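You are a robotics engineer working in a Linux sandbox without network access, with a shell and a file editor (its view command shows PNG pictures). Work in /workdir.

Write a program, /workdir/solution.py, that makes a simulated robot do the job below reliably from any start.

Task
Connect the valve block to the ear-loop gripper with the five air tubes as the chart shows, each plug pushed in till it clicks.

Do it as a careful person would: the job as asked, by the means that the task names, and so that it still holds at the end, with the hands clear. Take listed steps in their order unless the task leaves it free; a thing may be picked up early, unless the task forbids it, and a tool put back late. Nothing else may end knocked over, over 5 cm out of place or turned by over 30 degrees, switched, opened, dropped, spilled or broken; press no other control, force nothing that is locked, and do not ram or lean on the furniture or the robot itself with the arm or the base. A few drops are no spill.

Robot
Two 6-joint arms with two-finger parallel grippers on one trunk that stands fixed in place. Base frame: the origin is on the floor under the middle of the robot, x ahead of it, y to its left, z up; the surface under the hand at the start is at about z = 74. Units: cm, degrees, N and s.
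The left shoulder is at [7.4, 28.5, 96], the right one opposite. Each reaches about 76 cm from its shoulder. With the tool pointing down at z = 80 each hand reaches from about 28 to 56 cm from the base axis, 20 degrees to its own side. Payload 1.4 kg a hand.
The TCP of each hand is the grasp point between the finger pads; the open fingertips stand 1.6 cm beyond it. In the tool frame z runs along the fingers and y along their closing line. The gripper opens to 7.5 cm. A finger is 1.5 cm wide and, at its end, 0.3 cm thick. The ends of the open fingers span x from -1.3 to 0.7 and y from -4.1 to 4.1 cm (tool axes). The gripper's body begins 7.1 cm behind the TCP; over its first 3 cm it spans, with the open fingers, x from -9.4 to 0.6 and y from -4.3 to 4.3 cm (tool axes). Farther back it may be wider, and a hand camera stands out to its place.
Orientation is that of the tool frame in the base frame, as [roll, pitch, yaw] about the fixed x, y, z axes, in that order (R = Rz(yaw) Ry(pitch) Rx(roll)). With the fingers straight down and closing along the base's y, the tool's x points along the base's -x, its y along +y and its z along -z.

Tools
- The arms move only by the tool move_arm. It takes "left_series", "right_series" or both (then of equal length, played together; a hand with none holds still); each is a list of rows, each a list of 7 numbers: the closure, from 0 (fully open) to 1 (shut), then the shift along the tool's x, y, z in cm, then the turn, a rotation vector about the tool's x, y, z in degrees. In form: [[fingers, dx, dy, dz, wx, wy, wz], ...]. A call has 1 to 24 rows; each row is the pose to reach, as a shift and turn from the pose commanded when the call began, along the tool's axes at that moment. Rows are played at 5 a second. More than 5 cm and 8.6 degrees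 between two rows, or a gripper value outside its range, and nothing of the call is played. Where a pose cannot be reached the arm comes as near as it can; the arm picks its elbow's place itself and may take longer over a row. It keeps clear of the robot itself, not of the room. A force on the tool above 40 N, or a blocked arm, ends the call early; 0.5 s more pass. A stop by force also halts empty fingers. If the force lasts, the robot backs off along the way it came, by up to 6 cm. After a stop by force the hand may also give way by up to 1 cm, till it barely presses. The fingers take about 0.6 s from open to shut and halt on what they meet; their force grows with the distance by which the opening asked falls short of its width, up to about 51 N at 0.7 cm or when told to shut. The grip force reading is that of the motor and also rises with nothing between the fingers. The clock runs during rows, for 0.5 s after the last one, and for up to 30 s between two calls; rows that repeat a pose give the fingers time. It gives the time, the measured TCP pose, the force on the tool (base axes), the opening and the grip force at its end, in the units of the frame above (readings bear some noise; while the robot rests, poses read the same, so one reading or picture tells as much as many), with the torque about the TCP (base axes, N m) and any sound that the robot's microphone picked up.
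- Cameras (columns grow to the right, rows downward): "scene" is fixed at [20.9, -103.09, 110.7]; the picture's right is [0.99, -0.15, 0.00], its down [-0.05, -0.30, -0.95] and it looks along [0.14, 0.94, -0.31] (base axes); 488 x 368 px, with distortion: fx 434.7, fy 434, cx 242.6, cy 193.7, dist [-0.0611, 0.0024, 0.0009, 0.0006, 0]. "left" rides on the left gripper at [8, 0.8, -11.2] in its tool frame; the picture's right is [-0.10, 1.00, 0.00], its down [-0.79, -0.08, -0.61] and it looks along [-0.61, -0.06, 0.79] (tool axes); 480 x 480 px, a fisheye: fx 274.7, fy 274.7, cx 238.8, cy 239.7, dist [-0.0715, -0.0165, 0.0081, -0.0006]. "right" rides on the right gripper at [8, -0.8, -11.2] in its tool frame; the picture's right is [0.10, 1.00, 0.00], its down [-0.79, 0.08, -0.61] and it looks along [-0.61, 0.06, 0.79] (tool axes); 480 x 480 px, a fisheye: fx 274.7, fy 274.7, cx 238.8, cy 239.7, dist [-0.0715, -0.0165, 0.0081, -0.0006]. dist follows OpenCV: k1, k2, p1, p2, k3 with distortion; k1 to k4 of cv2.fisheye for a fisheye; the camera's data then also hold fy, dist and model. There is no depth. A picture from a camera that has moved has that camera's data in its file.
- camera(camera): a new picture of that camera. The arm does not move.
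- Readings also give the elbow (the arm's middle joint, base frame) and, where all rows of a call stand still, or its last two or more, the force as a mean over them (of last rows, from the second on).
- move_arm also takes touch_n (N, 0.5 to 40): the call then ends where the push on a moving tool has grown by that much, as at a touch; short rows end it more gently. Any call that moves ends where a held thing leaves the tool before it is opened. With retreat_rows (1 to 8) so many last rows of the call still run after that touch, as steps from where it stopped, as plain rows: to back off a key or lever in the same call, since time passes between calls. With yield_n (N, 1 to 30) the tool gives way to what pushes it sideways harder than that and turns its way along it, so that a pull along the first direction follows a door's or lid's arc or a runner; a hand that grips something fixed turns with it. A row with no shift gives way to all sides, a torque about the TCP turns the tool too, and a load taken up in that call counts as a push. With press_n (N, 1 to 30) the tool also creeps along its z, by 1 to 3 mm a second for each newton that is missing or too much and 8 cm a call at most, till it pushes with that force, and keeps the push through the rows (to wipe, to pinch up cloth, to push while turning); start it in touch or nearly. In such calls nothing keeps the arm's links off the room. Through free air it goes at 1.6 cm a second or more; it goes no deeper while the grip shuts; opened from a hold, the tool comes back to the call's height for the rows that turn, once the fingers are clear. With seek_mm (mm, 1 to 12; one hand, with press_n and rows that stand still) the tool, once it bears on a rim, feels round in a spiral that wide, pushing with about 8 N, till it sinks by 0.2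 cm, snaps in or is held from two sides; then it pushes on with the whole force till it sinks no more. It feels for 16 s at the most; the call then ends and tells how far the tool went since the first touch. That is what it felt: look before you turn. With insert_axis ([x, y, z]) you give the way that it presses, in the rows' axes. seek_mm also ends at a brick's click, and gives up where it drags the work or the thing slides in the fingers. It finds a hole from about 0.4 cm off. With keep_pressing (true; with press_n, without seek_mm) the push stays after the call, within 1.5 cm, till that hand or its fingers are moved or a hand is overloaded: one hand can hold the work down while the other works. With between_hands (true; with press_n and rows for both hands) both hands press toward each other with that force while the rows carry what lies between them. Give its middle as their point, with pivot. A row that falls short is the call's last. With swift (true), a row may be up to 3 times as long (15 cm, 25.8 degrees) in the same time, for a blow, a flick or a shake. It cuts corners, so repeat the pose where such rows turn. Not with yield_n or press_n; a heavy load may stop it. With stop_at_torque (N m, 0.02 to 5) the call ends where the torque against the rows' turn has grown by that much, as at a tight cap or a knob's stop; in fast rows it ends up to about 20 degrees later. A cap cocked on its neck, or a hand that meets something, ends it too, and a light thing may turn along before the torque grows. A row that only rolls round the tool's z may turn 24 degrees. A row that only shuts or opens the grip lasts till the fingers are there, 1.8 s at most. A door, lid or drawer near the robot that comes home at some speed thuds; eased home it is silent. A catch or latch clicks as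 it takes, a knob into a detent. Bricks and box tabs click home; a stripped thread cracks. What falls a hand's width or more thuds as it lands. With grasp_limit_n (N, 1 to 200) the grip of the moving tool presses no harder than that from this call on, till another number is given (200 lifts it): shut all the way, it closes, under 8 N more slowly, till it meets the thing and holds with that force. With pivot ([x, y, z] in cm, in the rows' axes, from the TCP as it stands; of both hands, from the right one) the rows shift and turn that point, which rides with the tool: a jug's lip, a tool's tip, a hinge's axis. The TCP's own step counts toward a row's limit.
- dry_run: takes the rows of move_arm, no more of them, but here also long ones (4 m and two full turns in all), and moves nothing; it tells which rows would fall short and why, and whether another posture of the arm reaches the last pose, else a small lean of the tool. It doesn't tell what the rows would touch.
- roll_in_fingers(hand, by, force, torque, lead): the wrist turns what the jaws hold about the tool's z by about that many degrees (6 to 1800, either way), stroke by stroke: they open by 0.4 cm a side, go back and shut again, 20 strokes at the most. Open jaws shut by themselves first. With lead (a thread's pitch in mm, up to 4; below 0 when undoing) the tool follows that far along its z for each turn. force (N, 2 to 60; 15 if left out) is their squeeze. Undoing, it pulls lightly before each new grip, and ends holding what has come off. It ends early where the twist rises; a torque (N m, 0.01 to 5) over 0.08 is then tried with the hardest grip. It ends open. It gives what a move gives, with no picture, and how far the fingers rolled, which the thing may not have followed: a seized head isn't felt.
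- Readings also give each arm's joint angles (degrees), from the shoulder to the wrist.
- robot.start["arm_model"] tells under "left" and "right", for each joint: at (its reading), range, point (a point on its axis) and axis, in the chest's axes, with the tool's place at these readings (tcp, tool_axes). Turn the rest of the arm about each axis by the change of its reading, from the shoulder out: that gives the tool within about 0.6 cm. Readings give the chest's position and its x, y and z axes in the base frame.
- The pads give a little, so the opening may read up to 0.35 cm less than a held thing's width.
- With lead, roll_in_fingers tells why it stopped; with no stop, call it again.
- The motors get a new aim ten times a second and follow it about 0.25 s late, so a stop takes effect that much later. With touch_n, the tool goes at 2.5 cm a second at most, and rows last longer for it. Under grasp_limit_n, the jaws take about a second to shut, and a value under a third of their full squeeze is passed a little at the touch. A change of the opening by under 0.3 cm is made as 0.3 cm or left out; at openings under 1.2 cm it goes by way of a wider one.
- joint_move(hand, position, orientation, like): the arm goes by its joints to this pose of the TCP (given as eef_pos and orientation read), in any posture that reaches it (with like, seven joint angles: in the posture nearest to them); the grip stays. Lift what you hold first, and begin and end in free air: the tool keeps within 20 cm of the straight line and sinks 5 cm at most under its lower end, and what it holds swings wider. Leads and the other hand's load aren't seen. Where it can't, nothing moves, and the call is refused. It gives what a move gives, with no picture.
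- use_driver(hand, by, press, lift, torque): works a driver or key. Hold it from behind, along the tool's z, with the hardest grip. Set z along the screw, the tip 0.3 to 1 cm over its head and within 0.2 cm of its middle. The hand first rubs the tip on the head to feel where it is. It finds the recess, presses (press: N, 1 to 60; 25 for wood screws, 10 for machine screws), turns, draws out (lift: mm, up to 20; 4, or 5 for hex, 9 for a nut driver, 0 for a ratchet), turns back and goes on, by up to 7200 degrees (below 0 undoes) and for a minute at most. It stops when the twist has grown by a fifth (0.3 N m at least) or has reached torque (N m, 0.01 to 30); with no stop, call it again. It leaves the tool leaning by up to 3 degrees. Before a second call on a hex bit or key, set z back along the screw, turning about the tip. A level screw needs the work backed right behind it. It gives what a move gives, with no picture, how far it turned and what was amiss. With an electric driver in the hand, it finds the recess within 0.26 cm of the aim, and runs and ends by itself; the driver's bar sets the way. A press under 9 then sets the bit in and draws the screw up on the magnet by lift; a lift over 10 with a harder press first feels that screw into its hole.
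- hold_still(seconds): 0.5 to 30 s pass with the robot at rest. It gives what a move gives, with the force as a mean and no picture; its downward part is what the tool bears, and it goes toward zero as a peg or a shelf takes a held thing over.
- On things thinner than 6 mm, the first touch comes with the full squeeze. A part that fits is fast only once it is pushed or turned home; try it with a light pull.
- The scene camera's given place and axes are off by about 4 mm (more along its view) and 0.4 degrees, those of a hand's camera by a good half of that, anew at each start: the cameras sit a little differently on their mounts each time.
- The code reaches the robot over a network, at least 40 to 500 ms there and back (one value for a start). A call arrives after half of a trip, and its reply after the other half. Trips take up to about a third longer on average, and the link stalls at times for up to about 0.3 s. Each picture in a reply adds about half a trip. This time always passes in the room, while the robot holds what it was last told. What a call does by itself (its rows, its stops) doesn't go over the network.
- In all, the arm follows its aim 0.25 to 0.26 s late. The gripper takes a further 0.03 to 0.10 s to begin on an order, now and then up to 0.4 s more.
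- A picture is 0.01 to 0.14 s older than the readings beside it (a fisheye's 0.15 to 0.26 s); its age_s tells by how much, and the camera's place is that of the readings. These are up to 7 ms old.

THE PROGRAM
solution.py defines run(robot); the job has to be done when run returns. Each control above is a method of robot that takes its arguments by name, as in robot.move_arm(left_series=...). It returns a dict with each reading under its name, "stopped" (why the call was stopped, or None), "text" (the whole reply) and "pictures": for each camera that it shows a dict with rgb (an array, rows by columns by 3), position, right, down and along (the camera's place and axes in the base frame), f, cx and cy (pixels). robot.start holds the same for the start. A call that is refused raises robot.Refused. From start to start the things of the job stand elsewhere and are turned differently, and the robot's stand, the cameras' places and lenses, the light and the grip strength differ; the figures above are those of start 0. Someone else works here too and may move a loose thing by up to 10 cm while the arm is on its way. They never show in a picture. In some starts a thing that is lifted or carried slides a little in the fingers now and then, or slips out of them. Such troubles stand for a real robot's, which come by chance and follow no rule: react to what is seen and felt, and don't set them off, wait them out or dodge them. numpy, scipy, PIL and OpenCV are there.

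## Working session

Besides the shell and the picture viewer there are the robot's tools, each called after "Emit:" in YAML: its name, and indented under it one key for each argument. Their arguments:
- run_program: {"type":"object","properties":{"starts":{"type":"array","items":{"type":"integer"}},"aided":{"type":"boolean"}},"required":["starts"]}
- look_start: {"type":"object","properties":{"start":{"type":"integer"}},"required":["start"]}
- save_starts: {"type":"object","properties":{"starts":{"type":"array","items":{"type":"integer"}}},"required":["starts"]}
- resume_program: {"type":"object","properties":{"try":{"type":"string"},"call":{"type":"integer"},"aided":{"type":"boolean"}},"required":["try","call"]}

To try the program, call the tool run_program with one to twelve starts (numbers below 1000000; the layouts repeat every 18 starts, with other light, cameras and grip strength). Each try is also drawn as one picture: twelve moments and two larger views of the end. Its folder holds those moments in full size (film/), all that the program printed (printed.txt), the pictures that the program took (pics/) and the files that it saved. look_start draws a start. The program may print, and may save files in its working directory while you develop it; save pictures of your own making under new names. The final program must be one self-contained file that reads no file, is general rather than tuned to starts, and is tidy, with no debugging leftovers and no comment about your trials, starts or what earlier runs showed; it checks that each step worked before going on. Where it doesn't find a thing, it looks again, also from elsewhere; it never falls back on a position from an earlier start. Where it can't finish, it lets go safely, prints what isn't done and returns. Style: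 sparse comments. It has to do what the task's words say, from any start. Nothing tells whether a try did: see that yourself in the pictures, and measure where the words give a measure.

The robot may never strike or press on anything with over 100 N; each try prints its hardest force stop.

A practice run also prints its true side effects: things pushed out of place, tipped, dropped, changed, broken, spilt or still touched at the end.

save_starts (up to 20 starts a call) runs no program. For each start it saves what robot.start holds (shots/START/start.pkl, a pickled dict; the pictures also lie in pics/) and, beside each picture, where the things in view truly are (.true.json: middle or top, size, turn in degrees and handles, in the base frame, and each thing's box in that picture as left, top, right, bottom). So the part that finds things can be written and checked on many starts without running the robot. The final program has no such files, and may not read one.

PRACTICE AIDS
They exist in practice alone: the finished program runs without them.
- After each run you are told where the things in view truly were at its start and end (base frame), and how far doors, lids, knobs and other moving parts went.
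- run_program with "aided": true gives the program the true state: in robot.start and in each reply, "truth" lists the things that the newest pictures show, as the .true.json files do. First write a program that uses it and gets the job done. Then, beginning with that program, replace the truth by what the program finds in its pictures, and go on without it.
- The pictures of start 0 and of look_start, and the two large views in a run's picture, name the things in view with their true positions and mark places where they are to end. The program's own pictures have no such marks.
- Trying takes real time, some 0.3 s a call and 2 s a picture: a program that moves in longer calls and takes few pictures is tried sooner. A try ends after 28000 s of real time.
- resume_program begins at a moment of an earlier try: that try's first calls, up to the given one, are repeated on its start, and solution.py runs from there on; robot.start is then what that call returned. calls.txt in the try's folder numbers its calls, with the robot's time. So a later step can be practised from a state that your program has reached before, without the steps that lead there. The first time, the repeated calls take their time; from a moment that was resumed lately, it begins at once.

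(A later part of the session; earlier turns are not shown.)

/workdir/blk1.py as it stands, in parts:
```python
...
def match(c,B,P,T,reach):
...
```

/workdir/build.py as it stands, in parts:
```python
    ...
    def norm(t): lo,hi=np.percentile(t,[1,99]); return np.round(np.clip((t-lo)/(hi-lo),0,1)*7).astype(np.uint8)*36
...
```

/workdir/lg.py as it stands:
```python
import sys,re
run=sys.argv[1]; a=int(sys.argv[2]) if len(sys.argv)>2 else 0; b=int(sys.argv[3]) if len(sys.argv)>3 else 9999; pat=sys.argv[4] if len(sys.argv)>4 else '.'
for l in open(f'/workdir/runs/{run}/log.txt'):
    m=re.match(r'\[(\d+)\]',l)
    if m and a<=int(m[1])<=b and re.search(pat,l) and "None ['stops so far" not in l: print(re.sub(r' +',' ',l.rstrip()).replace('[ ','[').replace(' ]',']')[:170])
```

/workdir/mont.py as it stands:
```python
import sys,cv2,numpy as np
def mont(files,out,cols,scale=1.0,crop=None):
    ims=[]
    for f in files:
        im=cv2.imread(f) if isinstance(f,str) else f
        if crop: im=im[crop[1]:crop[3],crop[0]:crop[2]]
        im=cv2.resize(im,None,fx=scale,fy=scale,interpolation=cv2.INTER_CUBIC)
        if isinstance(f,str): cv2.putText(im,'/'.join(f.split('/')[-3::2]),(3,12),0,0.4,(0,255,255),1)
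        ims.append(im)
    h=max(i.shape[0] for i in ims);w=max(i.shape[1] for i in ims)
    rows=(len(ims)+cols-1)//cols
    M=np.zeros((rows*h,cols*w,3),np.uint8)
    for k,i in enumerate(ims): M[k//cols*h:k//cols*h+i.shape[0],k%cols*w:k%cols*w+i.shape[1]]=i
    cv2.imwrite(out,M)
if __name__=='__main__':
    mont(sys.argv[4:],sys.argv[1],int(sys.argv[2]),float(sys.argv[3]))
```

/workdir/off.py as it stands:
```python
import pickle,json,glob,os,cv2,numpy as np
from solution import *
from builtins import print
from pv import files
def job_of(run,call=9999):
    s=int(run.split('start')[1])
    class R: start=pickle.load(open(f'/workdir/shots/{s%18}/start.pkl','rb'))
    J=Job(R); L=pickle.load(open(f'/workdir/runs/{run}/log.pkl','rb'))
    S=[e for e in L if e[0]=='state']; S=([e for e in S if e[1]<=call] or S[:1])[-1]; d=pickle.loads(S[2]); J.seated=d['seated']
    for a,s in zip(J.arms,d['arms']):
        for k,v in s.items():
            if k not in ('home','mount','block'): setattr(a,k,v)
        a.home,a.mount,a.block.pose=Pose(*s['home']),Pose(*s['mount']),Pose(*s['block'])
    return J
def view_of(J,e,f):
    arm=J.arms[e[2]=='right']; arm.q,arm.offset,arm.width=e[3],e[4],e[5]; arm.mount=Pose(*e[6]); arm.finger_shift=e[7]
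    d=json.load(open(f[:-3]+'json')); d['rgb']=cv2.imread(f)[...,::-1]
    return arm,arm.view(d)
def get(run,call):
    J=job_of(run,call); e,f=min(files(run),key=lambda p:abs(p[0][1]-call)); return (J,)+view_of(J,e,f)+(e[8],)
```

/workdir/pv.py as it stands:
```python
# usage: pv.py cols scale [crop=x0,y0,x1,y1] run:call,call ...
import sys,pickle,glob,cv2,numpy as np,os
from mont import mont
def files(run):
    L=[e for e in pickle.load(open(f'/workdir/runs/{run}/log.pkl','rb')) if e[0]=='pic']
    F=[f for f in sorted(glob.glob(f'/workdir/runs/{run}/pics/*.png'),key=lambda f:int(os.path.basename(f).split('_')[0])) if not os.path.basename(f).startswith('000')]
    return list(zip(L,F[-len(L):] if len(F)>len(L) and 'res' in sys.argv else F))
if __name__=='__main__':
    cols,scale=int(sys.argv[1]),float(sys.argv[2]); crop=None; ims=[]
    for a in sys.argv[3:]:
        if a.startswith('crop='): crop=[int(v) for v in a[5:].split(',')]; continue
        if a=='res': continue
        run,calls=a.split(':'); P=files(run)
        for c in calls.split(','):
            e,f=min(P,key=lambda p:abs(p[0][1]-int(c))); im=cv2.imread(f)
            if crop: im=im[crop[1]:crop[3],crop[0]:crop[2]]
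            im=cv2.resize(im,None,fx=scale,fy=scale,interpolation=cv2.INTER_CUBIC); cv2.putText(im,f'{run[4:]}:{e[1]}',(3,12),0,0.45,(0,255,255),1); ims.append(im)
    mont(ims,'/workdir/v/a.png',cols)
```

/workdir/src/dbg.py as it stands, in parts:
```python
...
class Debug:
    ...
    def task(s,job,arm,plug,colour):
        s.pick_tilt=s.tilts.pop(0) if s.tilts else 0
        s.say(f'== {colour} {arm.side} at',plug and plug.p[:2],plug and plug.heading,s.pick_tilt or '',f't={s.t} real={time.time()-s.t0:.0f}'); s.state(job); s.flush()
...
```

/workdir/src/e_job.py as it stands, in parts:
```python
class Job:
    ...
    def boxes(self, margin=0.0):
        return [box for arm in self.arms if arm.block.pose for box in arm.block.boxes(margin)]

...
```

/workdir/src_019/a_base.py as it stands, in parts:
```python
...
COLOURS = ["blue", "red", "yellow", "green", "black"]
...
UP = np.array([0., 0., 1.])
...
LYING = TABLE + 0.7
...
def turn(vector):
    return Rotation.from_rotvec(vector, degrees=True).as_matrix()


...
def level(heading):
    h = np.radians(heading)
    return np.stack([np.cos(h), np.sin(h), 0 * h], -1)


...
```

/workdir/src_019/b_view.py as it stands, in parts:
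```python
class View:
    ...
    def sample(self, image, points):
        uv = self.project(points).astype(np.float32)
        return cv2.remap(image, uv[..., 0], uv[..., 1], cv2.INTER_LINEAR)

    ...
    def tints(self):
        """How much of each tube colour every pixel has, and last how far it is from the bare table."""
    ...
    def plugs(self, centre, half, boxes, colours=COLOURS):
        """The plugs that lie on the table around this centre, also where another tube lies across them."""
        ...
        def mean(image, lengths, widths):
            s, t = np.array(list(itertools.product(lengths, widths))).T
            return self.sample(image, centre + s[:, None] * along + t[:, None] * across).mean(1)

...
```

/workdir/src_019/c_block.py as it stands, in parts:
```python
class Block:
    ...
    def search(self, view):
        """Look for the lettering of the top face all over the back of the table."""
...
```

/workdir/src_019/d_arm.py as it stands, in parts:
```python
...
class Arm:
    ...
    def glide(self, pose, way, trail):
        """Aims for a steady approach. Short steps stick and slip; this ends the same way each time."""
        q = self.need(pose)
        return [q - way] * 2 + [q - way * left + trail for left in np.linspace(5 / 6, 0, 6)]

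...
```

View /workdir/v/a.png

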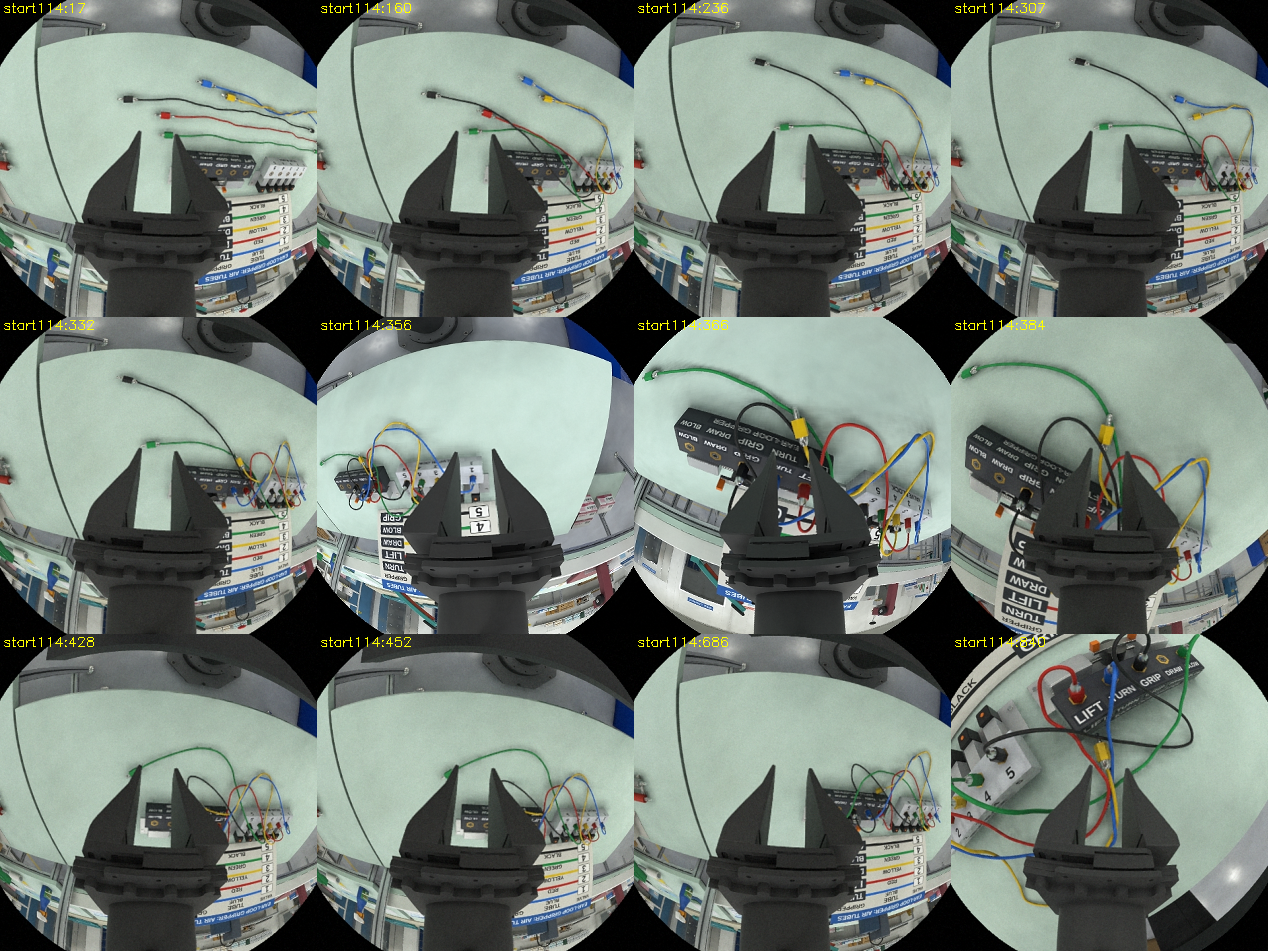

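```bash
cd /workdir && cat > t23.py <<'EOF'
import re,glob,sys
for f in sorted(glob.glob(f'/workdir/runs/{sys.argv[1]}*/log.txt')):
    out=[]; cur=None; seq=''; fo=0
    for l in open(f):
        m=re.match(r'\[(\d+)\] == (\w+) (\w+)',l)
        if m:
            key=m[2][:3]+m[3][0].upper()
            if key!=cur:
                if cur: out.append(f"{cur}:{seq}")
                cur,seq=key,''
            fo=None
        m=re.search(r'foreign ([\d.]+) (\w+) (\d+)',l)
        if m and fo is None: fo=int(m[3])
        m=re.search(r'drag (\w+)',l)
        if m: seq+=('o' if m[1][:3]==cur[:3] else 'x')+('p' if fo is None else 't')+' '
        if ' rake ' in l: seq+='R '
        m=re.search(r'width ([\d.]+) \[(.*)\] \((.*)\)',l)
        if m: seq+=('P' if re.match(r'-?(0|9|17), 35.0, 0',m[3]) else 'A')+('!p' if fo is None else '!t' if fo>25 else '')+f"({float(m[2].split()[2]):.1f}) "
        if ' lay ' in l: seq+='L '
        if 'Trying' in l and 'no hand' not in l: seq+='# '
    out.append(f"{cur}:{seq}")
    print(f.split('/')[-2],' | '.join(o.strip()[:130] for o in out))
EOF
python3 t23.py 022; python3 t23.py 019
```

```text
022_start108 blaL:R xp xt xt # ot xt A!t(0.0) L op ot op ot P!t(-0.1) | greL:xp P(-0.1) | yelL:A(-0.3) L P(-0.3) | redL:P(-0.4) | bluL:P(-0.4) | redR:P(-0.3) | bluR:A!t(0.7) # xt A!t(-0.1) L ot P(-0.4) | blaR:P(-0.4) | yelR:P(-0.3) | greR:P(-0.2)
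022_start109 blaL:P(-0.1) | greL:P(-0.1) | yelL:op op xp xp P(-0.4) | redL:# xp P!p(0.0) | bluL:A(-0.2) L P(-0.5) | redR:P!p(-0.1) | bluR:P(-0.0) | blaR:xp op P(-0.2) | yelR:P(-0.4) | greR:P(-0.4) | bluR:#
022_start110 blaL:P(-0.2) | greL:P(-0.3) | yelL:xp P(-0.3) | redL:P(-0.3) | bluL:P(-0.3) | redR:P(-0.1) | bluR:xt P(-0.3) | blaR:op P(-0.3) | yelR:P(-0.3) | greR:P(-0.3)
022_start111 blaL:P!p(-0.3) | greL:P!p(-0.3) | yelL:P(-0.2) | redL:P(-0.3) | bluL:P(-0.3) | redR:ot xp xp P!t(0.0) | bluR:P!t(0.1) | blaR:R xt xt # op op # R P(0.2) | yelR:P(-0.2) | greR:P(-0.3)
022_start112 blaL:xp P(-0.3) | greL:A(-0.3) L P(-0.4) | yelL:xp P(-0.1) # L P(-0.3) | redL:P(-0.3) | bluL:P(-0.3) | redR:P(-0.2) | bluR:xp xp xp op P(-0.2) | blaR:P(0.0) | yelR:P(-0.2) | greR:R P(-0.3)
022_start113 blaL:xp P(-0.2) | greL:A(-0.3) L P(-0.2) | yelL:P(-0.1) | redL:xt P(0.1) | bluL:P(-0.2) | redR:P(-0.3) | bluR:P(-0.4) | blaR:R xt ot op # P!p(-0.0) | yelR:P(-0.5) | greR:P(-0.5)
022_start114 blaL:P(-0.2) | greL:P(-0.5) | yelL:P(-0.2) | redL:P(-0.2) | bluL:P(-0.4) | redR:xt xp xp P(-0.0) | bluR:xp op xp xp P!p(0.1) | blaR:P(-0.2) | yelR:xt xt xt R op op # op op # op # R op # | greR:P(-0.2) | yelR:op # R op # op # op R R op op R op op ot P!t(0.6)
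022_start115 blaL:P(-0.4) | greL:A(-0.4) L P(-0.4) | yelL:P(-0.3) | redL:P(-0.4) | bluL:P(-0.2) | redR:P(-0.3) | bluR:P(-0.3) | blaR:P(-0.3) | yelR:P(-0.3) | greR:P!t(0.2) # L L A(0.3) L P(-0.2) # L P(-0.1) # L P(-0.2) # L P(-0.2) # L P(-0.2) # L P(-0.1) # R R R R
022_start116 blaL:xp P(-0.3) | greL:xp xp xp op P(0.3) # op # # op # op # op A(-0.2) L P(-0.3) | yelL:op | redL:xt P(-0.2) | bluL:P(-0.2) | redR:A(-0.3) L P(-0.5) | bluR:P(-0.3) | blaR:P(-0.4) | yelR:
022_start118 blaL:P(-0.1) | greL:P(-0.2) | yelL:P(-0.1) | redL:P(-0.3) | bluL:P(-0.1) | redR:xt P(-0.1) | bluR:xt P!p(-0.0) | blaR:P(-0.2) | yelR:op P(-0.4) | greR:P(-0.5)
022_start120 blaL:R xt P(-0.1) | greL:xp P(-0.3) | yelL:xp xp A(-0.1) L P(-0.3) | redL:xp P(-0.2) | bluL:A(-0.4) L P(-0.3) | redR:P(-0.0) | bluR:P(0.1) | blaR:ot xt P(-0.1) | yelR:R P(-0.2) | greR:P(-0.3)
022_start121 blaL:P(-0.4) | greL:xt P(-0.4) | yelL:P(-0.1) | redL:P(-0.4) | bluL:P(-0.4) | redR:P(0.2) | bluR:xt P(0.1) | blaR:P(-0.1) | yelR:P(-0.1) | greR:P(-0.1) #
019_start11 blaL:P(-0.2) | greL:P(-0.2) | yelL:op xp xp op P(-0.2) | redL:P(-0.2) | bluL:A(-0.2) L P(-0.2) | redR:xt P(0.1) | bluR:P(-0.0) | blaR:P(-0.1) | yelR:P(0.0) | greR:P(-0.2)
019_start12 blaL:xt ot xt ot A!t(0.1) L P(-0.1) | greL:P(-0.3) | yelL:xp xp A(-0.2) L P(-0.4) | redL:xp P(-0.4) | bluL:A(-0.6) L P(-0.4) | redR:xt P(-0.2) | bluR:P(-0.1) | blaR:P(-0.2) | yelR:op op op op op op op op op op | greR: | yelR:op
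019_start16 blaL:ot ot op ot A!t(0.1) L P(-0.2) | greL:P(-0.2) | yelL:xp xp A(0.5) L xp P(-0.2) | redL:A(-0.2) L P(-0.2) | bluL:P(-0.2) | redR:P(-0.3) | bluR:P(-0.1) | blaR:P(-0.2) | yelR:P(-0.2) | greR:A(-0.1) L P(-0.1)
019_start9 blaL:xt P(-0.1) | greL:P(-0.3) | yelL:op # A(-0.4) L P(-0.3) | redL:P(0.0) # L P(-0.3) | bluL:P(-0.2) | redR:P(-0.4) | bluR:xt P(-0.4) | blaR:P(-0.3) | yelR:A(-0.0) L P(-0.4) | greR:P(-0.4)
```

```bash
cd /workdir && cat > t24.py <<'EOF'
import re,glob,sys,numpy as np
rows=[]
for f in sorted(glob.glob('/workdir/runs/022*/log.txt')+glob.glob('/workdir/runs/019*/log.txt')):
    L=open(f).read().splitlines()
    for i,l in enumerate(L):
        m=re.match(r'\[(\d+)\] +width ([\d.]+) \[(.*)\] \((-?\d+), 35.0, 0\)',l)
        if not m or abs(int(m[4]))>17: continue
        g=[re.search(r'gap (-?[\d.]+) true .* (\d+)$',x) for x in L[i-3:i]]; g=[x for x in g if x][-1]
        h=None;t=None;aims=0;res='?'
        for x in L[i+1:i+60]:
            if '==' in x: break
            a=re.match(r'\[\d+\] +held \[ ?(-?[\d.]+) +(-?[\d.]+) *\]',x)
            if a and h is None: h=float(a[1])
            a=re.search(r'tip \[.*true \[.*\] -?[\d.]+ (\d+)$',x)
            if a and t is None: t=int(a[1])
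            if ' aim ' in x: aims+=1
            a=re.search(r'misfit (-?[\d.]+) expected (-?[\d.]+)',x)
            if a: res=f"{a[1]} exp {a[2]}"; break
        rows.append((f.split('/')[-2],int(m[1]),float(m[2]),float(g[1]),float(m[3].split()[2]),h,t,aims,res))
print(len(rows))
for r in rows:
    if r[6] is None or r[6]>5 or r[7]!=1 or (r[5] or 0)>0.3 or r[3]>0.55: print(r)
H=np.array([r[5] for r in rows if r[5] is not None and r[6] is not None and r[6]<=5]); print(np.percentile(H,[0,2,10,50,90,98,100]))
print(np.bincount([r[6] for r in rows if r[6] is not None]))
EOF
python3 t24.py
```

```text
164
('019_start12', 211, 1.46, 0.2, -0.37, 0.03, 1, 2, '0.0 exp 0.19')
('019_start16', 138, 1.46, 0.16, -0.23, 0.32, 1, 1, '-0.03 exp 0.22')
('019_start16', 390, 1.44, 0.15, -0.16, -0.29, 7, 1, '-0.18 exp 0.24')
('019_start9', 146, 1.43, 0.56, 0.02, -0.37, 1, 0, '?')
('022_start109', 24, 1.39, 0.37, -0.12, 0.43, 2, 1, '-0.17 exp 0.12')
('022_start109', 205, 1.33, 0.68, 0.04, 0.07, 3, 1, '-0.25 exp -0.05')
('022_start109', 301, 1.26, 0.27, -0.02, 0.06, 1, 4, '-0.31 exp 0.27')
('022_start111', 386, 1.26, 0.55, 0.25, 0.0, 9, 1, '0.0 exp 0.08')
('022_start112', 122, 1.25, 0.23, -0.1, 0.27, 10, 10, '?')
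('022_start112', 194, 1.44, 0.28, -0.32, 0.08, 6, 1, '-0.03 exp 0.15')
('022_start112', 521, 1.29, 0.17, -0.17, 0.08, 2, 2, '0.05 exp 0.31')
('022_start113', 148, 1.43, 0.39, 0.1, -0.18, 1, 3, '-0.16 exp 0.08')
('022_start113', 320, 1.27, 0.27, -0.03, -0.05, 1, 2, '-0.44 exp 0.26')
('022_start114', 75, 1.4, 0.57, -0.17, -0.1, 1, 2, '0.1 exp -0.02')
('022_start114', 845, 1.23, 0.57, 0.63, None, 3, 10, '-0.49 exp 0.09')
('022_start115', 139, 1.47, 0.39, -0.2, 0.46, 2, 1, '0.13 exp 0.06')
('022_start115', 366, 1.28, 0.69, 0.22, 0.21, None, 0, '?')
('022_start115', 405, 1.28, 0.31, -0.23, 0.48, 24, 10, '?')
('022_start115', 475, 1.28, 0.24, -0.12, 0.33, 22, 10, '?')
('022_start115', 545, 1.28, 0.21, -0.17, 0.3, 24, 10, '?')
('022_start115', 615, 1.25, 0.19, -0.2, 0.33, 23, 10, '?')
('022_start115', 685, 1.25, 0.16, -0.17, 0.38, 24, 10, '?')
('022_start115', 757, 1.28, 0.3, -0.12, 0.2, 20, 4, '0.93 exp 0.23')
('022_start116', 134, 1.29, 0.86, 0.35, -0.02, 3, 3, '?')
('022_start118', 165, 1.43, 0.32, -0.13, 0.01, 1, 2, '-0.31 exp 0.13')
('022_start120', 209, 1.4, 0.21, -0.21, 0.08, 10, 3, '0.5 exp 0.22')
('022_start120', 310, 1.43, 0.69, -0.01, -0.18, 4, 1, '0.16 exp -0.11')
('022_start120', 334, 1.41, 0.43, 0.09, -0.07, 1, 3, '-0.07 exp 0.07')
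('022_start121', 167, 1.43, 0.62, 0.17, -0.26, 7, 1, '0.2 exp -0.07')
('022_start121', 258, 1.29, 0.18, -0.12, 0.07, 2, 2, '0.15 exp 0.3')
('022_start121', 288, 1.26, 0.14, -0.12, 0.23, 10, 7, '0.44 exp 0.35')
[-0.37   -0.18   -0.12    0.02    0.16    0.2816  0.46  ]
[ 5 82 52  9  1  1  1  2  0  1  3  0  0  0  0  0  0  0  0  0  1  0  1  1
  3]
```

```bash
cd /workdir && python3 lg.py 022_start112 115 178 'glide|width|tip|held' | cut -c1-130 | awk 'NR<9 || /-0\.[0-9]+\] held/ || /0\.0[0-9]*\] held/'; echo; python3 lg.py 022_start120 203 232 'glide|width|tip|seat|push|snap' | cut -c1-130; echo;  python3 lg.py 022_start121 282 340 'glide|width|tip|seat|push|snap|!!|regrip' | cut -c1-130
```

```text
[119] glide 1.5 [-0.17 0.04] 0.91 err [-0.16 -0.11] gap -0.01 true [24.5, 11.1, 74.8] 26.0 90
[121] glide -0.35 [-0.08 0.03] 0.93 err [-0.02 0.06] gap 0.23 true [24.5, 11.0, 75.0] 52.0 101
[122] width 1.25 [0.12 0.08 -0.1] (-17, 35.0, 0)
[124] held [0.27 -0.04] 0.95
[126] tip [-1.35 0.15 4.76] held [0.25 -0.03] 0.97 w 1.25 m 15 true [47.8, 0.6, 85.0] 0.0 10
[126] held [0.25 -0.03] 0.97
[128] tip [0.02 0. 0.79] held [0.25 -0.03] 0.97 w 1.25 m 14 true [49.1, 0.5, 81.0] 1.0 10
[130] tip [0.36 -0.32 -0.12] held [0.27 -0.04] 0.94 w 1.25 m 14 true [49.4, 0.2, 80.1] 0.0 9
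[135] tip [0.26 -0.05 -0.12] held [0.28 -0.03] 0.95 w 1.25 m 14 true [49.3, 0.4, 80.1] 0.0 9
[140] tip [0.47 -0.21 -0.12] held [0.28 -0.03] 0.95 w 1.25 m 14 true [49.5, 0.3, 80.1] 0.0 9
[145] tip [0.45 -0.32 -0.12] held [0.27 -0.04] 0.93 w 1.25 m 14 true [49.4, 0.2, 80.1] 0.0 9
[150] tip [0.56 -0.23 -0.13] held [0.27 -0.01] 0.94 w 1.25 m 14 true [49.5, 0.3, 80.1] 0.0 9
[155] tip [0.31 -0.24 -0.12] held [0.28 -0.03] 0.95 w 1.25 m 14 true [49.3, 0.2, 80.1] 0.0 9
[160] tip [0.33 -0.32 -0.13] held [0.28 -0.03] 0.95 w 1.25 m 14 true [49.3, 0.2, 80.1] 0.0 10
[165] tip [0.41 -0.3 -0.12] held [0.26 -0.05] 0.95 w 1.25 m 14 true [49.4, 0.2, 80.1] 0.0 10
[170] tip [0.35 -0.26 -0.13] held [0.25 -0.03] 0.95 w 1.25 m 14 true [49.3, 0.2, 80.1] 0.0 10
[175] tip [0.5 -0.26 -0.13] held [0.27 -0.01] 0.93 w 1.25 m 14 true [49.5, 0.2, 80.1] 0.0 10

[206] glide 1.5 [0.12 0.14] 0.89 err [0.16 0.4] gap -0.02 true [40.6, 34.2, 74.8] -5.0 90
[208] glide -0.45 [-0.16 -0.2] 0.87 err [-0.21 -0.12] gap 0.21 true [40.9, 34.2, 75.0] 17.0 102
[209] width 1.4 [-0.03 0.25 -0.21] (-17, 35.0, 0)
[213] tip [-1.27 0.06 4.72] held [0.05 0.05] 0.89 w 1.38 m 13 true [43.0, 14.7, 84.9] 17.0 10
[215] tip [0.02 -0.15 0.63] held [0.06 0.05] 0.82 w 1.38 m 15 true [44.2, 14.5, 80.8] 17.0 10
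[217] tip [0.43 -0.09 -0.11] held [0.05 0.05] 0.84 w 1.36 m 12 true [44.6, 14.7, 80.0] 16.0 10
[220] tip [-0.47 -0.14 0.54] held [0.05 0.05] 0.81 w 1.36 m 13 true [43.7, 14.5, 80.7] 16.0 11
[222] tip [0.05 -0.03 -0.07] held [0.07 0.04] 0.84 w 1.36 m 12 true [44.2, 14.7, 80.1] 16.0 10
[225] tip [0.45 -0.11 0.62] held [0.03 0.04] 0.84 w 1.36 m 13 true [44.7, 14.6, 80.8] 15.0 11
[227] tip [0.72 0.01 -0.35] held [0.02 -0.03] 0.77 w 1.29 m 14 true [45.0, 14.7, 79.8] -3.0 14
[227] seat 35.0
[228] push 15 of 21 [-0.57 0.38 0.09]
[229] push 21 of 21 [-0.78 0.44 -0.19]
[231] tip [0.77 0.02 -0.57] held [-0.02 -0.03] 0.74 w 1.27 m 13 true [44.9, 14.7, 79.6] -1.0 14
[231] seat 28.0
[232] push 15 of 21 [-0.57 0.29 -0.06]

[285] glide 1.5 [0.03 -0.05] 0.86 err [0.03 -0.02] gap 0.05 true [41.7, -38.1, 74.8] 172.0 90
[287] glide -0.3 [-0.08 0.01] 0.91 err [-0.07 -0.08] gap 0.14 true [41.7, -38.1, 75.0] 165.0 99
[288] width 1.26 [0.29 -0.08 -0.12] (17, 35.0, 0)
[292] tip [-1.27 -0.03 4.6] held [0.21 0.05] 0.9 w 1.26 m 13 true [47.9, -24.9, 84.8] 121.0 10
[294] tip [0.49 -0.27 0.77] held [0.21 0.] 0.88 w 1.26 m 11 true [49.6, -25.1, 80.9] 120.0 10
[296] tip [0.66 0.03 -0.23] held [0.2 0.] 0.85 w 1.26 m 11 true [49.7, -24.8, 79.9] 120.0 10
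[299] tip [0.22 0.1 0.6] held [0.22 0.03] 0.88 w 1.26 m 11 true [49.3, -24.8, 80.7] 120.0 10
[301] tip [0.57 -0.06 -0.14] held [0.2 0.03] 0.85 w 1.26 m 10 true [49.6, -24.9, 80.0] 120.0 10
[304] tip [0.12 -0.03 0.44] held [0.21 0.05] 0.88 w 1.26 m 11 true [49.2, -24.9, 80.6] 120.0 11
[306] tip [0.55 0.02 -0.13] held [0.2 0.] 0.86 w 1.26 m 10 true [49.6, -24.8, 80.0] 120.0 10
[309] tip [0.19 0. 0.65] held [0.21 0.05] 0.9 w 1.26 m 11 true [49.3, -24.9, 80.8] 120.0 10
[311] tip [0.67 0.03 -0.23] held [0.2 0.03] 0.84 w 1.26 m 11 true [49.7, -24.8, 79.9] 120.0 10
[314] tip [0.12 0.06 0.52] held [0.2 0.05] 0.89 w 1.26 m 11 true [49.2, -24.8, 80.7] 120.0 11
[316] tip [0.61 0.06 -0.16] held [0.2 0.] 0.85 w 1.26 m 11 true [49.6, -24.8, 80.0] 119.0 10
[319] tip [0.12 0.08 0.55] held [0.2 0.05] 0.91 w 1.26 m 11 true [49.2, -24.8, 80.7] 119.0 11
[321] tip [0.43 0.02 -0.08] held [0.2 0.] 0.87 w 1.26 m 11 true [49.5, -24.8, 80.1] 119.0 10
[324] tip [0.49 -0.02 0.63] held [0.2 0.] 0.89 w 1.26 m 11 true [49.6, -24.9, 80.8] 119.0 11
[326] tip [0.78 -0.02 -0.42] held [0.2 0.] 0.84 w 1.26 m 11 true [49.8, -24.9, 79.7] 119.0 10
[326] seat 35.0
[327] push 15 of 21 [-0.69 -0.29 -0.28]
[328] push 21 of 21 [-0.81 -0.26 -0.45]
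[330] tip [0.78 -0.02 -0.65] held [0.18 0.] 0.8 w 1.26 m 11 true [49.8, -24.9, 79.5] 119.0 10
[330] seat 28.0
[331] push 15 of 20 [-0.71 -0.02 -0.61]
[332] push 20 of 20 [-1. -0.08 -1.13]
[334] tip [0.83 -0.01 -1.17] held [0.18 0.03] 0.76 w 1.26 m 6 true [49.6, -24.9, 78.9] 120.0 3
[334] regrip 60 1.1668424737770189
[336] !! stopped in row 3 (right hand): the force on the tool passed its limit at 40 N (the readings are from after the stop); the
```

```bash
cd /workdir && python3 pv.py 6 2 crop=190,140,290,280 022_start112:117,121,124,126,196,198 022_start120:204,208,211,213 022_start121:283,287,290,292 022_start115:396,404,407,409 && echo ok
```

```text
ok
```

View /workdir/v/a.png

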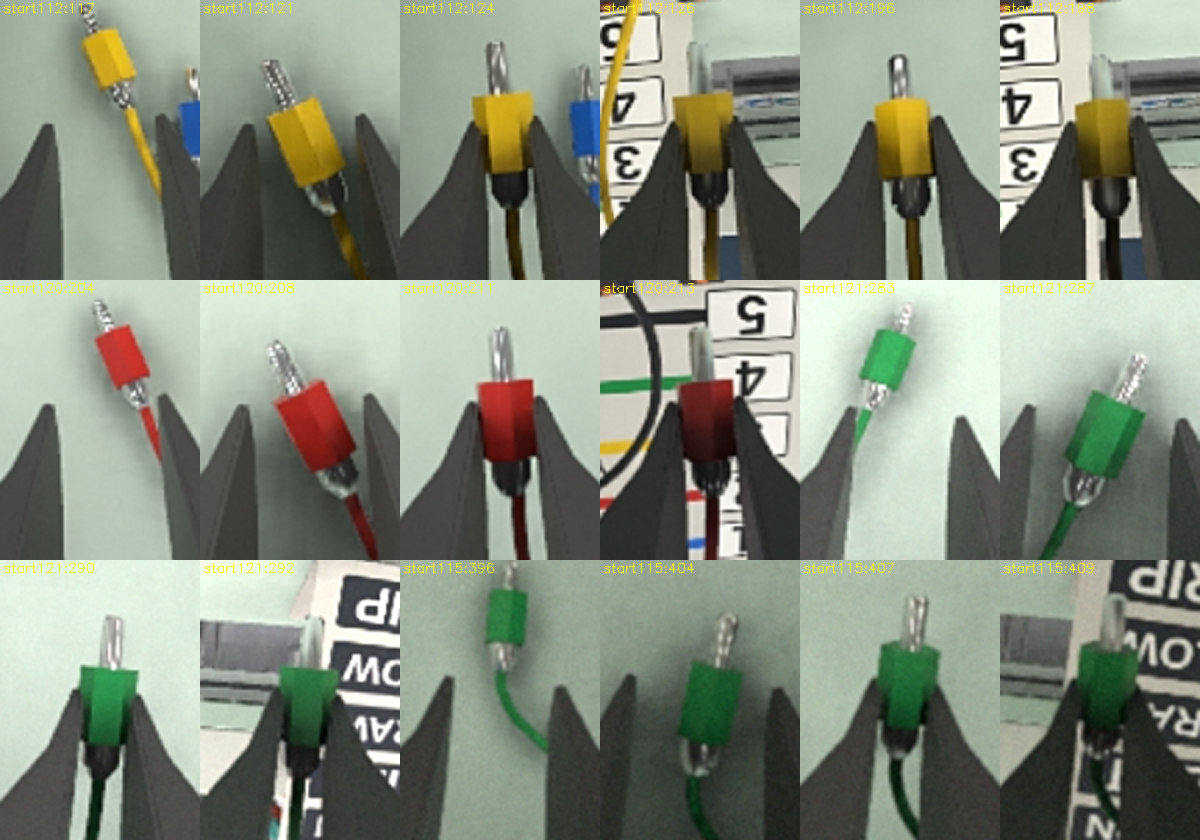

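```bash
cd /workdir && cat > t25.py <<'EOF'
from off import *
import re,sys
def course(view,colour,p,heading):
    tint=view.tints[COLOURS.index(colour)]
    pts=[p-2.2*level(heading)+[0,0,-0.2]]; h=heading+180
    for _ in range(8):
        hs=h+np.arange(-45,46,5)
        rays=pts[-1]+np.array([0.6,0.9,1.2,1.5])[:,None,None]*level(hs)[None]
        sc=view.sample(tint,rays).mean(0)-0.002*np.abs(hs-h)
        h=hs[sc.argmax()]; pts.append(pts[-1]+0.8*level(h))
    return np.array(pts)
rows=[]
for run in sorted(os.path.basename(d) for d in glob.glob('/workdir/runs/022*')+glob.glob('/workdir/runs/019*')):
    L=open(f'/workdir/runs/{run}/log.txt').read().splitlines(); F={e[1]:(e,f) for e,f in files(run)}
    for i,l in enumerate(L):
        m=re.match(r'\[(\d+)\] == (\w+) (\w+) at \[ *(-?[\d.]+) +(-?[\d.]+) *\] ([\d.]+)',l)
        if m: task=m
        m=re.match(r'\[(\d+)\] +width ([\d.]+) \[(.*)\] \((-?\d+), 35.0, 0\)',l)
        if not m or abs(int(m[4]))>17: continue
        g=[re.search(r'\[(\d+)\] +glide.*gap (-?[\d.]+) true .* (\d+)$',x) for x in L[i-3:i]]; g=[x for x in g if x][-1]
        c=int(task[1]); J=job_of(run,c); side=task[3]
        e,f=[F[k] for k in sorted(F) if k<=c and F[k][0][2]==side][-1]
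        arm,view=view_of(J,e,f); p=np.array([float(task[4]),float(task[5]),LYING])
        P=view.plugs(p,(4,4),J.boxes(0.2),[task[2]])
        if not P: continue
        q=min(P,key=lambda o:np.linalg.norm(o.p-p)); pts=course(view,q.colour,q.p,q.heading)
        loc=(pts-q.p)@turn(UP*(q.heading+int(m[4])))
        rows.append((run,int(m[1]),int(m[4]),F[int(g[1])][0][5],int(g[3])-90,float(m[2]),float(m[3].split()[2]),np.interp([3,4,5,6,7],-loc[:,0],loc[:,1]).round(1)))
pickle.dump(rows,open('t25.pkl','wb'))
rows.sort(key=lambda r:-(np.abs(r[7][2])-r[3]/2))
for r in rows[:45]: print(*r)
print('...'); 
for r in rows[45:]:
    if abs(r[4])>3: print(*r)
EOF
python3 t25.py
```

```text
022_start115 405 0 3.68 15 1.28 -0.23 [-0.3 -1.  -2.2 -3.4 -4.3]
022_start115 475 0 3.65 17 1.28 -0.12 [-0.1 -0.9 -2.1 -3.4 -4.3]
022_start112 122 -17 2.7 11 1.25 -0.1 [-0.9 -1.2 -1.6 -2.  -2.3]
019_start11 247 17 2.72 6 1.47 0.05 [0.9 1.3 1.6 1.8 2. ]
022_start115 545 0 3.65 17 1.28 -0.17 [-0.2 -0.8 -2.  -3.3 -4.2]
022_start120 209 -17 2.98 12 1.4 -0.21 [-1.  -1.3 -1.6 -1.9 -2.2]
022_start109 205 -17 2.99 0 1.33 0.04 [-0.9 -1.3 -1.6 -1.8 -2. ]
022_start115 685 0 3.65 18 1.25 -0.17 [-0.1 -0.8 -1.9 -3.1 -4.1]
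022_start115 757 0 3.65 18 1.28 -0.12 [-0.1 -0.8 -1.9 -3.3 -4.2]
022_start115 615 0 3.65 18 1.25 -0.2 [-0.1 -0.6 -1.7 -3.  -4. ]
022_start109 24 -17 3.84 1 1.39 -0.12 [-0.9 -1.3 -1.7 -2.1 -2.5]
022_start115 139 -17 3.84 2 1.47 -0.2 [-1.  -1.4 -1.7 -2.1 -2.5]
022_start115 115 -17 3.87 1 1.44 -0.38 [-1.  -1.3 -1.7 -2.1 -2.4]
022_start121 288 17 3.88 9 1.26 -0.12 [1.  1.4 1.7 2.1 2.4]
019_start9 42 -17 3.92 3 1.43 -0.15 [-0.9 -1.3 -1.7 -2.  -2.4]
019_start9 68 -17 3.92 0 1.44 -0.32 [-0.9 -1.3 -1.7 -2.1 -2.5]
022_start108 250 -17 3.93 0 1.26 -0.13 [-0.9 -1.3 -1.6 -2.  -2.4]
022_start114 845 -17 2.97 -1 1.23 0.63 [-0.6 -0.7 -1.1 -1.5 -1.8]
022_start121 143 17 3.91 0 1.43 -0.41 [1.  1.3 1.5 1.8 2.1]
022_start109 48 -9 2.69 0 1.43 -0.15 [-0.4 -0.6 -0.8 -1.  -1.2]
022_start115 366 9 2.72 21 1.28 0.22 [0.5 0.6 0.8 1.  1.1]
022_start109 402 -17 3.94 0 1.43 -0.37 [-0.9 -1.2 -1.4 -1.5 -1.7]
022_start109 376 -17 3.84 0 1.43 -0.18 [-0.8 -1.  -1.3 -1.4 -1.5]
022_start120 438 -17 3.9 0 1.29 -0.2 [-0.9 -1.1 -1.3 -1.4 -1.5]
022_start120 285 -9 3.76 0 1.44 -0.35 [-0.6 -0.8 -1.  -1.3 -1.5]
022_start115 164 9 3.78 0 1.41 -0.27 [0.6 0.8 1.  1.2 1.4]
019_start16 138 -9 3.74 0 1.46 -0.23 [-0.5 -0.7 -0.9 -1.2 -1.4]
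022_start112 317 -9 3.76 0 1.48 -0.28 [-0.5 -0.7 -0.9 -1.2 -1.3]
019_start16 390 9 3.78 0 1.44 -0.16 [0.5 0.7 0.9 1.2 1.3]
022_start113 41 -9 3.78 0 1.46 -0.16 [-0.5 -0.7 -0.9 -1.1 -1.3]
019_start9 166 -9 3.72 0 1.43 -0.31 [-0.5 -0.7 -0.8 -0.6 -0.4]
019_start9 348 9 3.75 0 1.43 -0.41 [0.6 0.8 0.8 0.9 0.9]
022_start109 277 0 2.75 0 1.29 -0.1 [0.1 0.2 0.3 0.3 0.3]
019_start11 48 -9 3.76 0 1.46 -0.25 [-0.5 -0.6 -0.8 -1.1 -1.3]
022_start108 555 9 3.77 0 1.43 -0.23 [0.5 0.7 0.8 0.8 0.8]
022_start115 90 9 3.78 0 1.47 -0.35 [0.5 0.7 0.8 0.9 1. ]
019_start12 112 0 2.65 1 1.46 -0.05 [-0.  -0.1 -0.2 -0.4 -0.7]
022_start114 104 0 2.66 0 1.43 -0.19 [-0.1 -0.1 -0.2 -0.3 -0.3]
022_start118 213 0 2.7 0 1.4 -0.01 [ 0.  -0.1 -0.2 -0.2 -0.4]
019_start12 342 0 2.72 2 1.46 -0.2 [-0.   0.1  0.2  0.3  0.3]
022_start118 24 -9 3.72 0 1.43 -0.14 [-0.5 -0.6 -0.7 -0.9 -1. ]
022_start111 48 0 2.74 0 1.44 -0.29 [-0.1 -0.2 -0.2 -0.5 -0.8]
022_start112 293 0 2.74 0 1.44 -0.34 [-0.1 -0.1 -0.2 -0.2 -0.3]
022_start121 167 0 2.69 8 1.43 0.17 [ 0.  -0.  -0.1 -0.2 -0.3]
022_start113 320 0 2.7 0 1.27 -0.03 [0.1 0.1 0.1 0.2 0.3]
...
022_start111 386 0 2.7 8 1.26 0.25 [-0.  -0.1 -0.  -0.1 -0.3]
022_start112 194 0 3.65 -4 1.44 -0.32 [ 0.1  0.1 -0.  -0.3 -0.7]
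```

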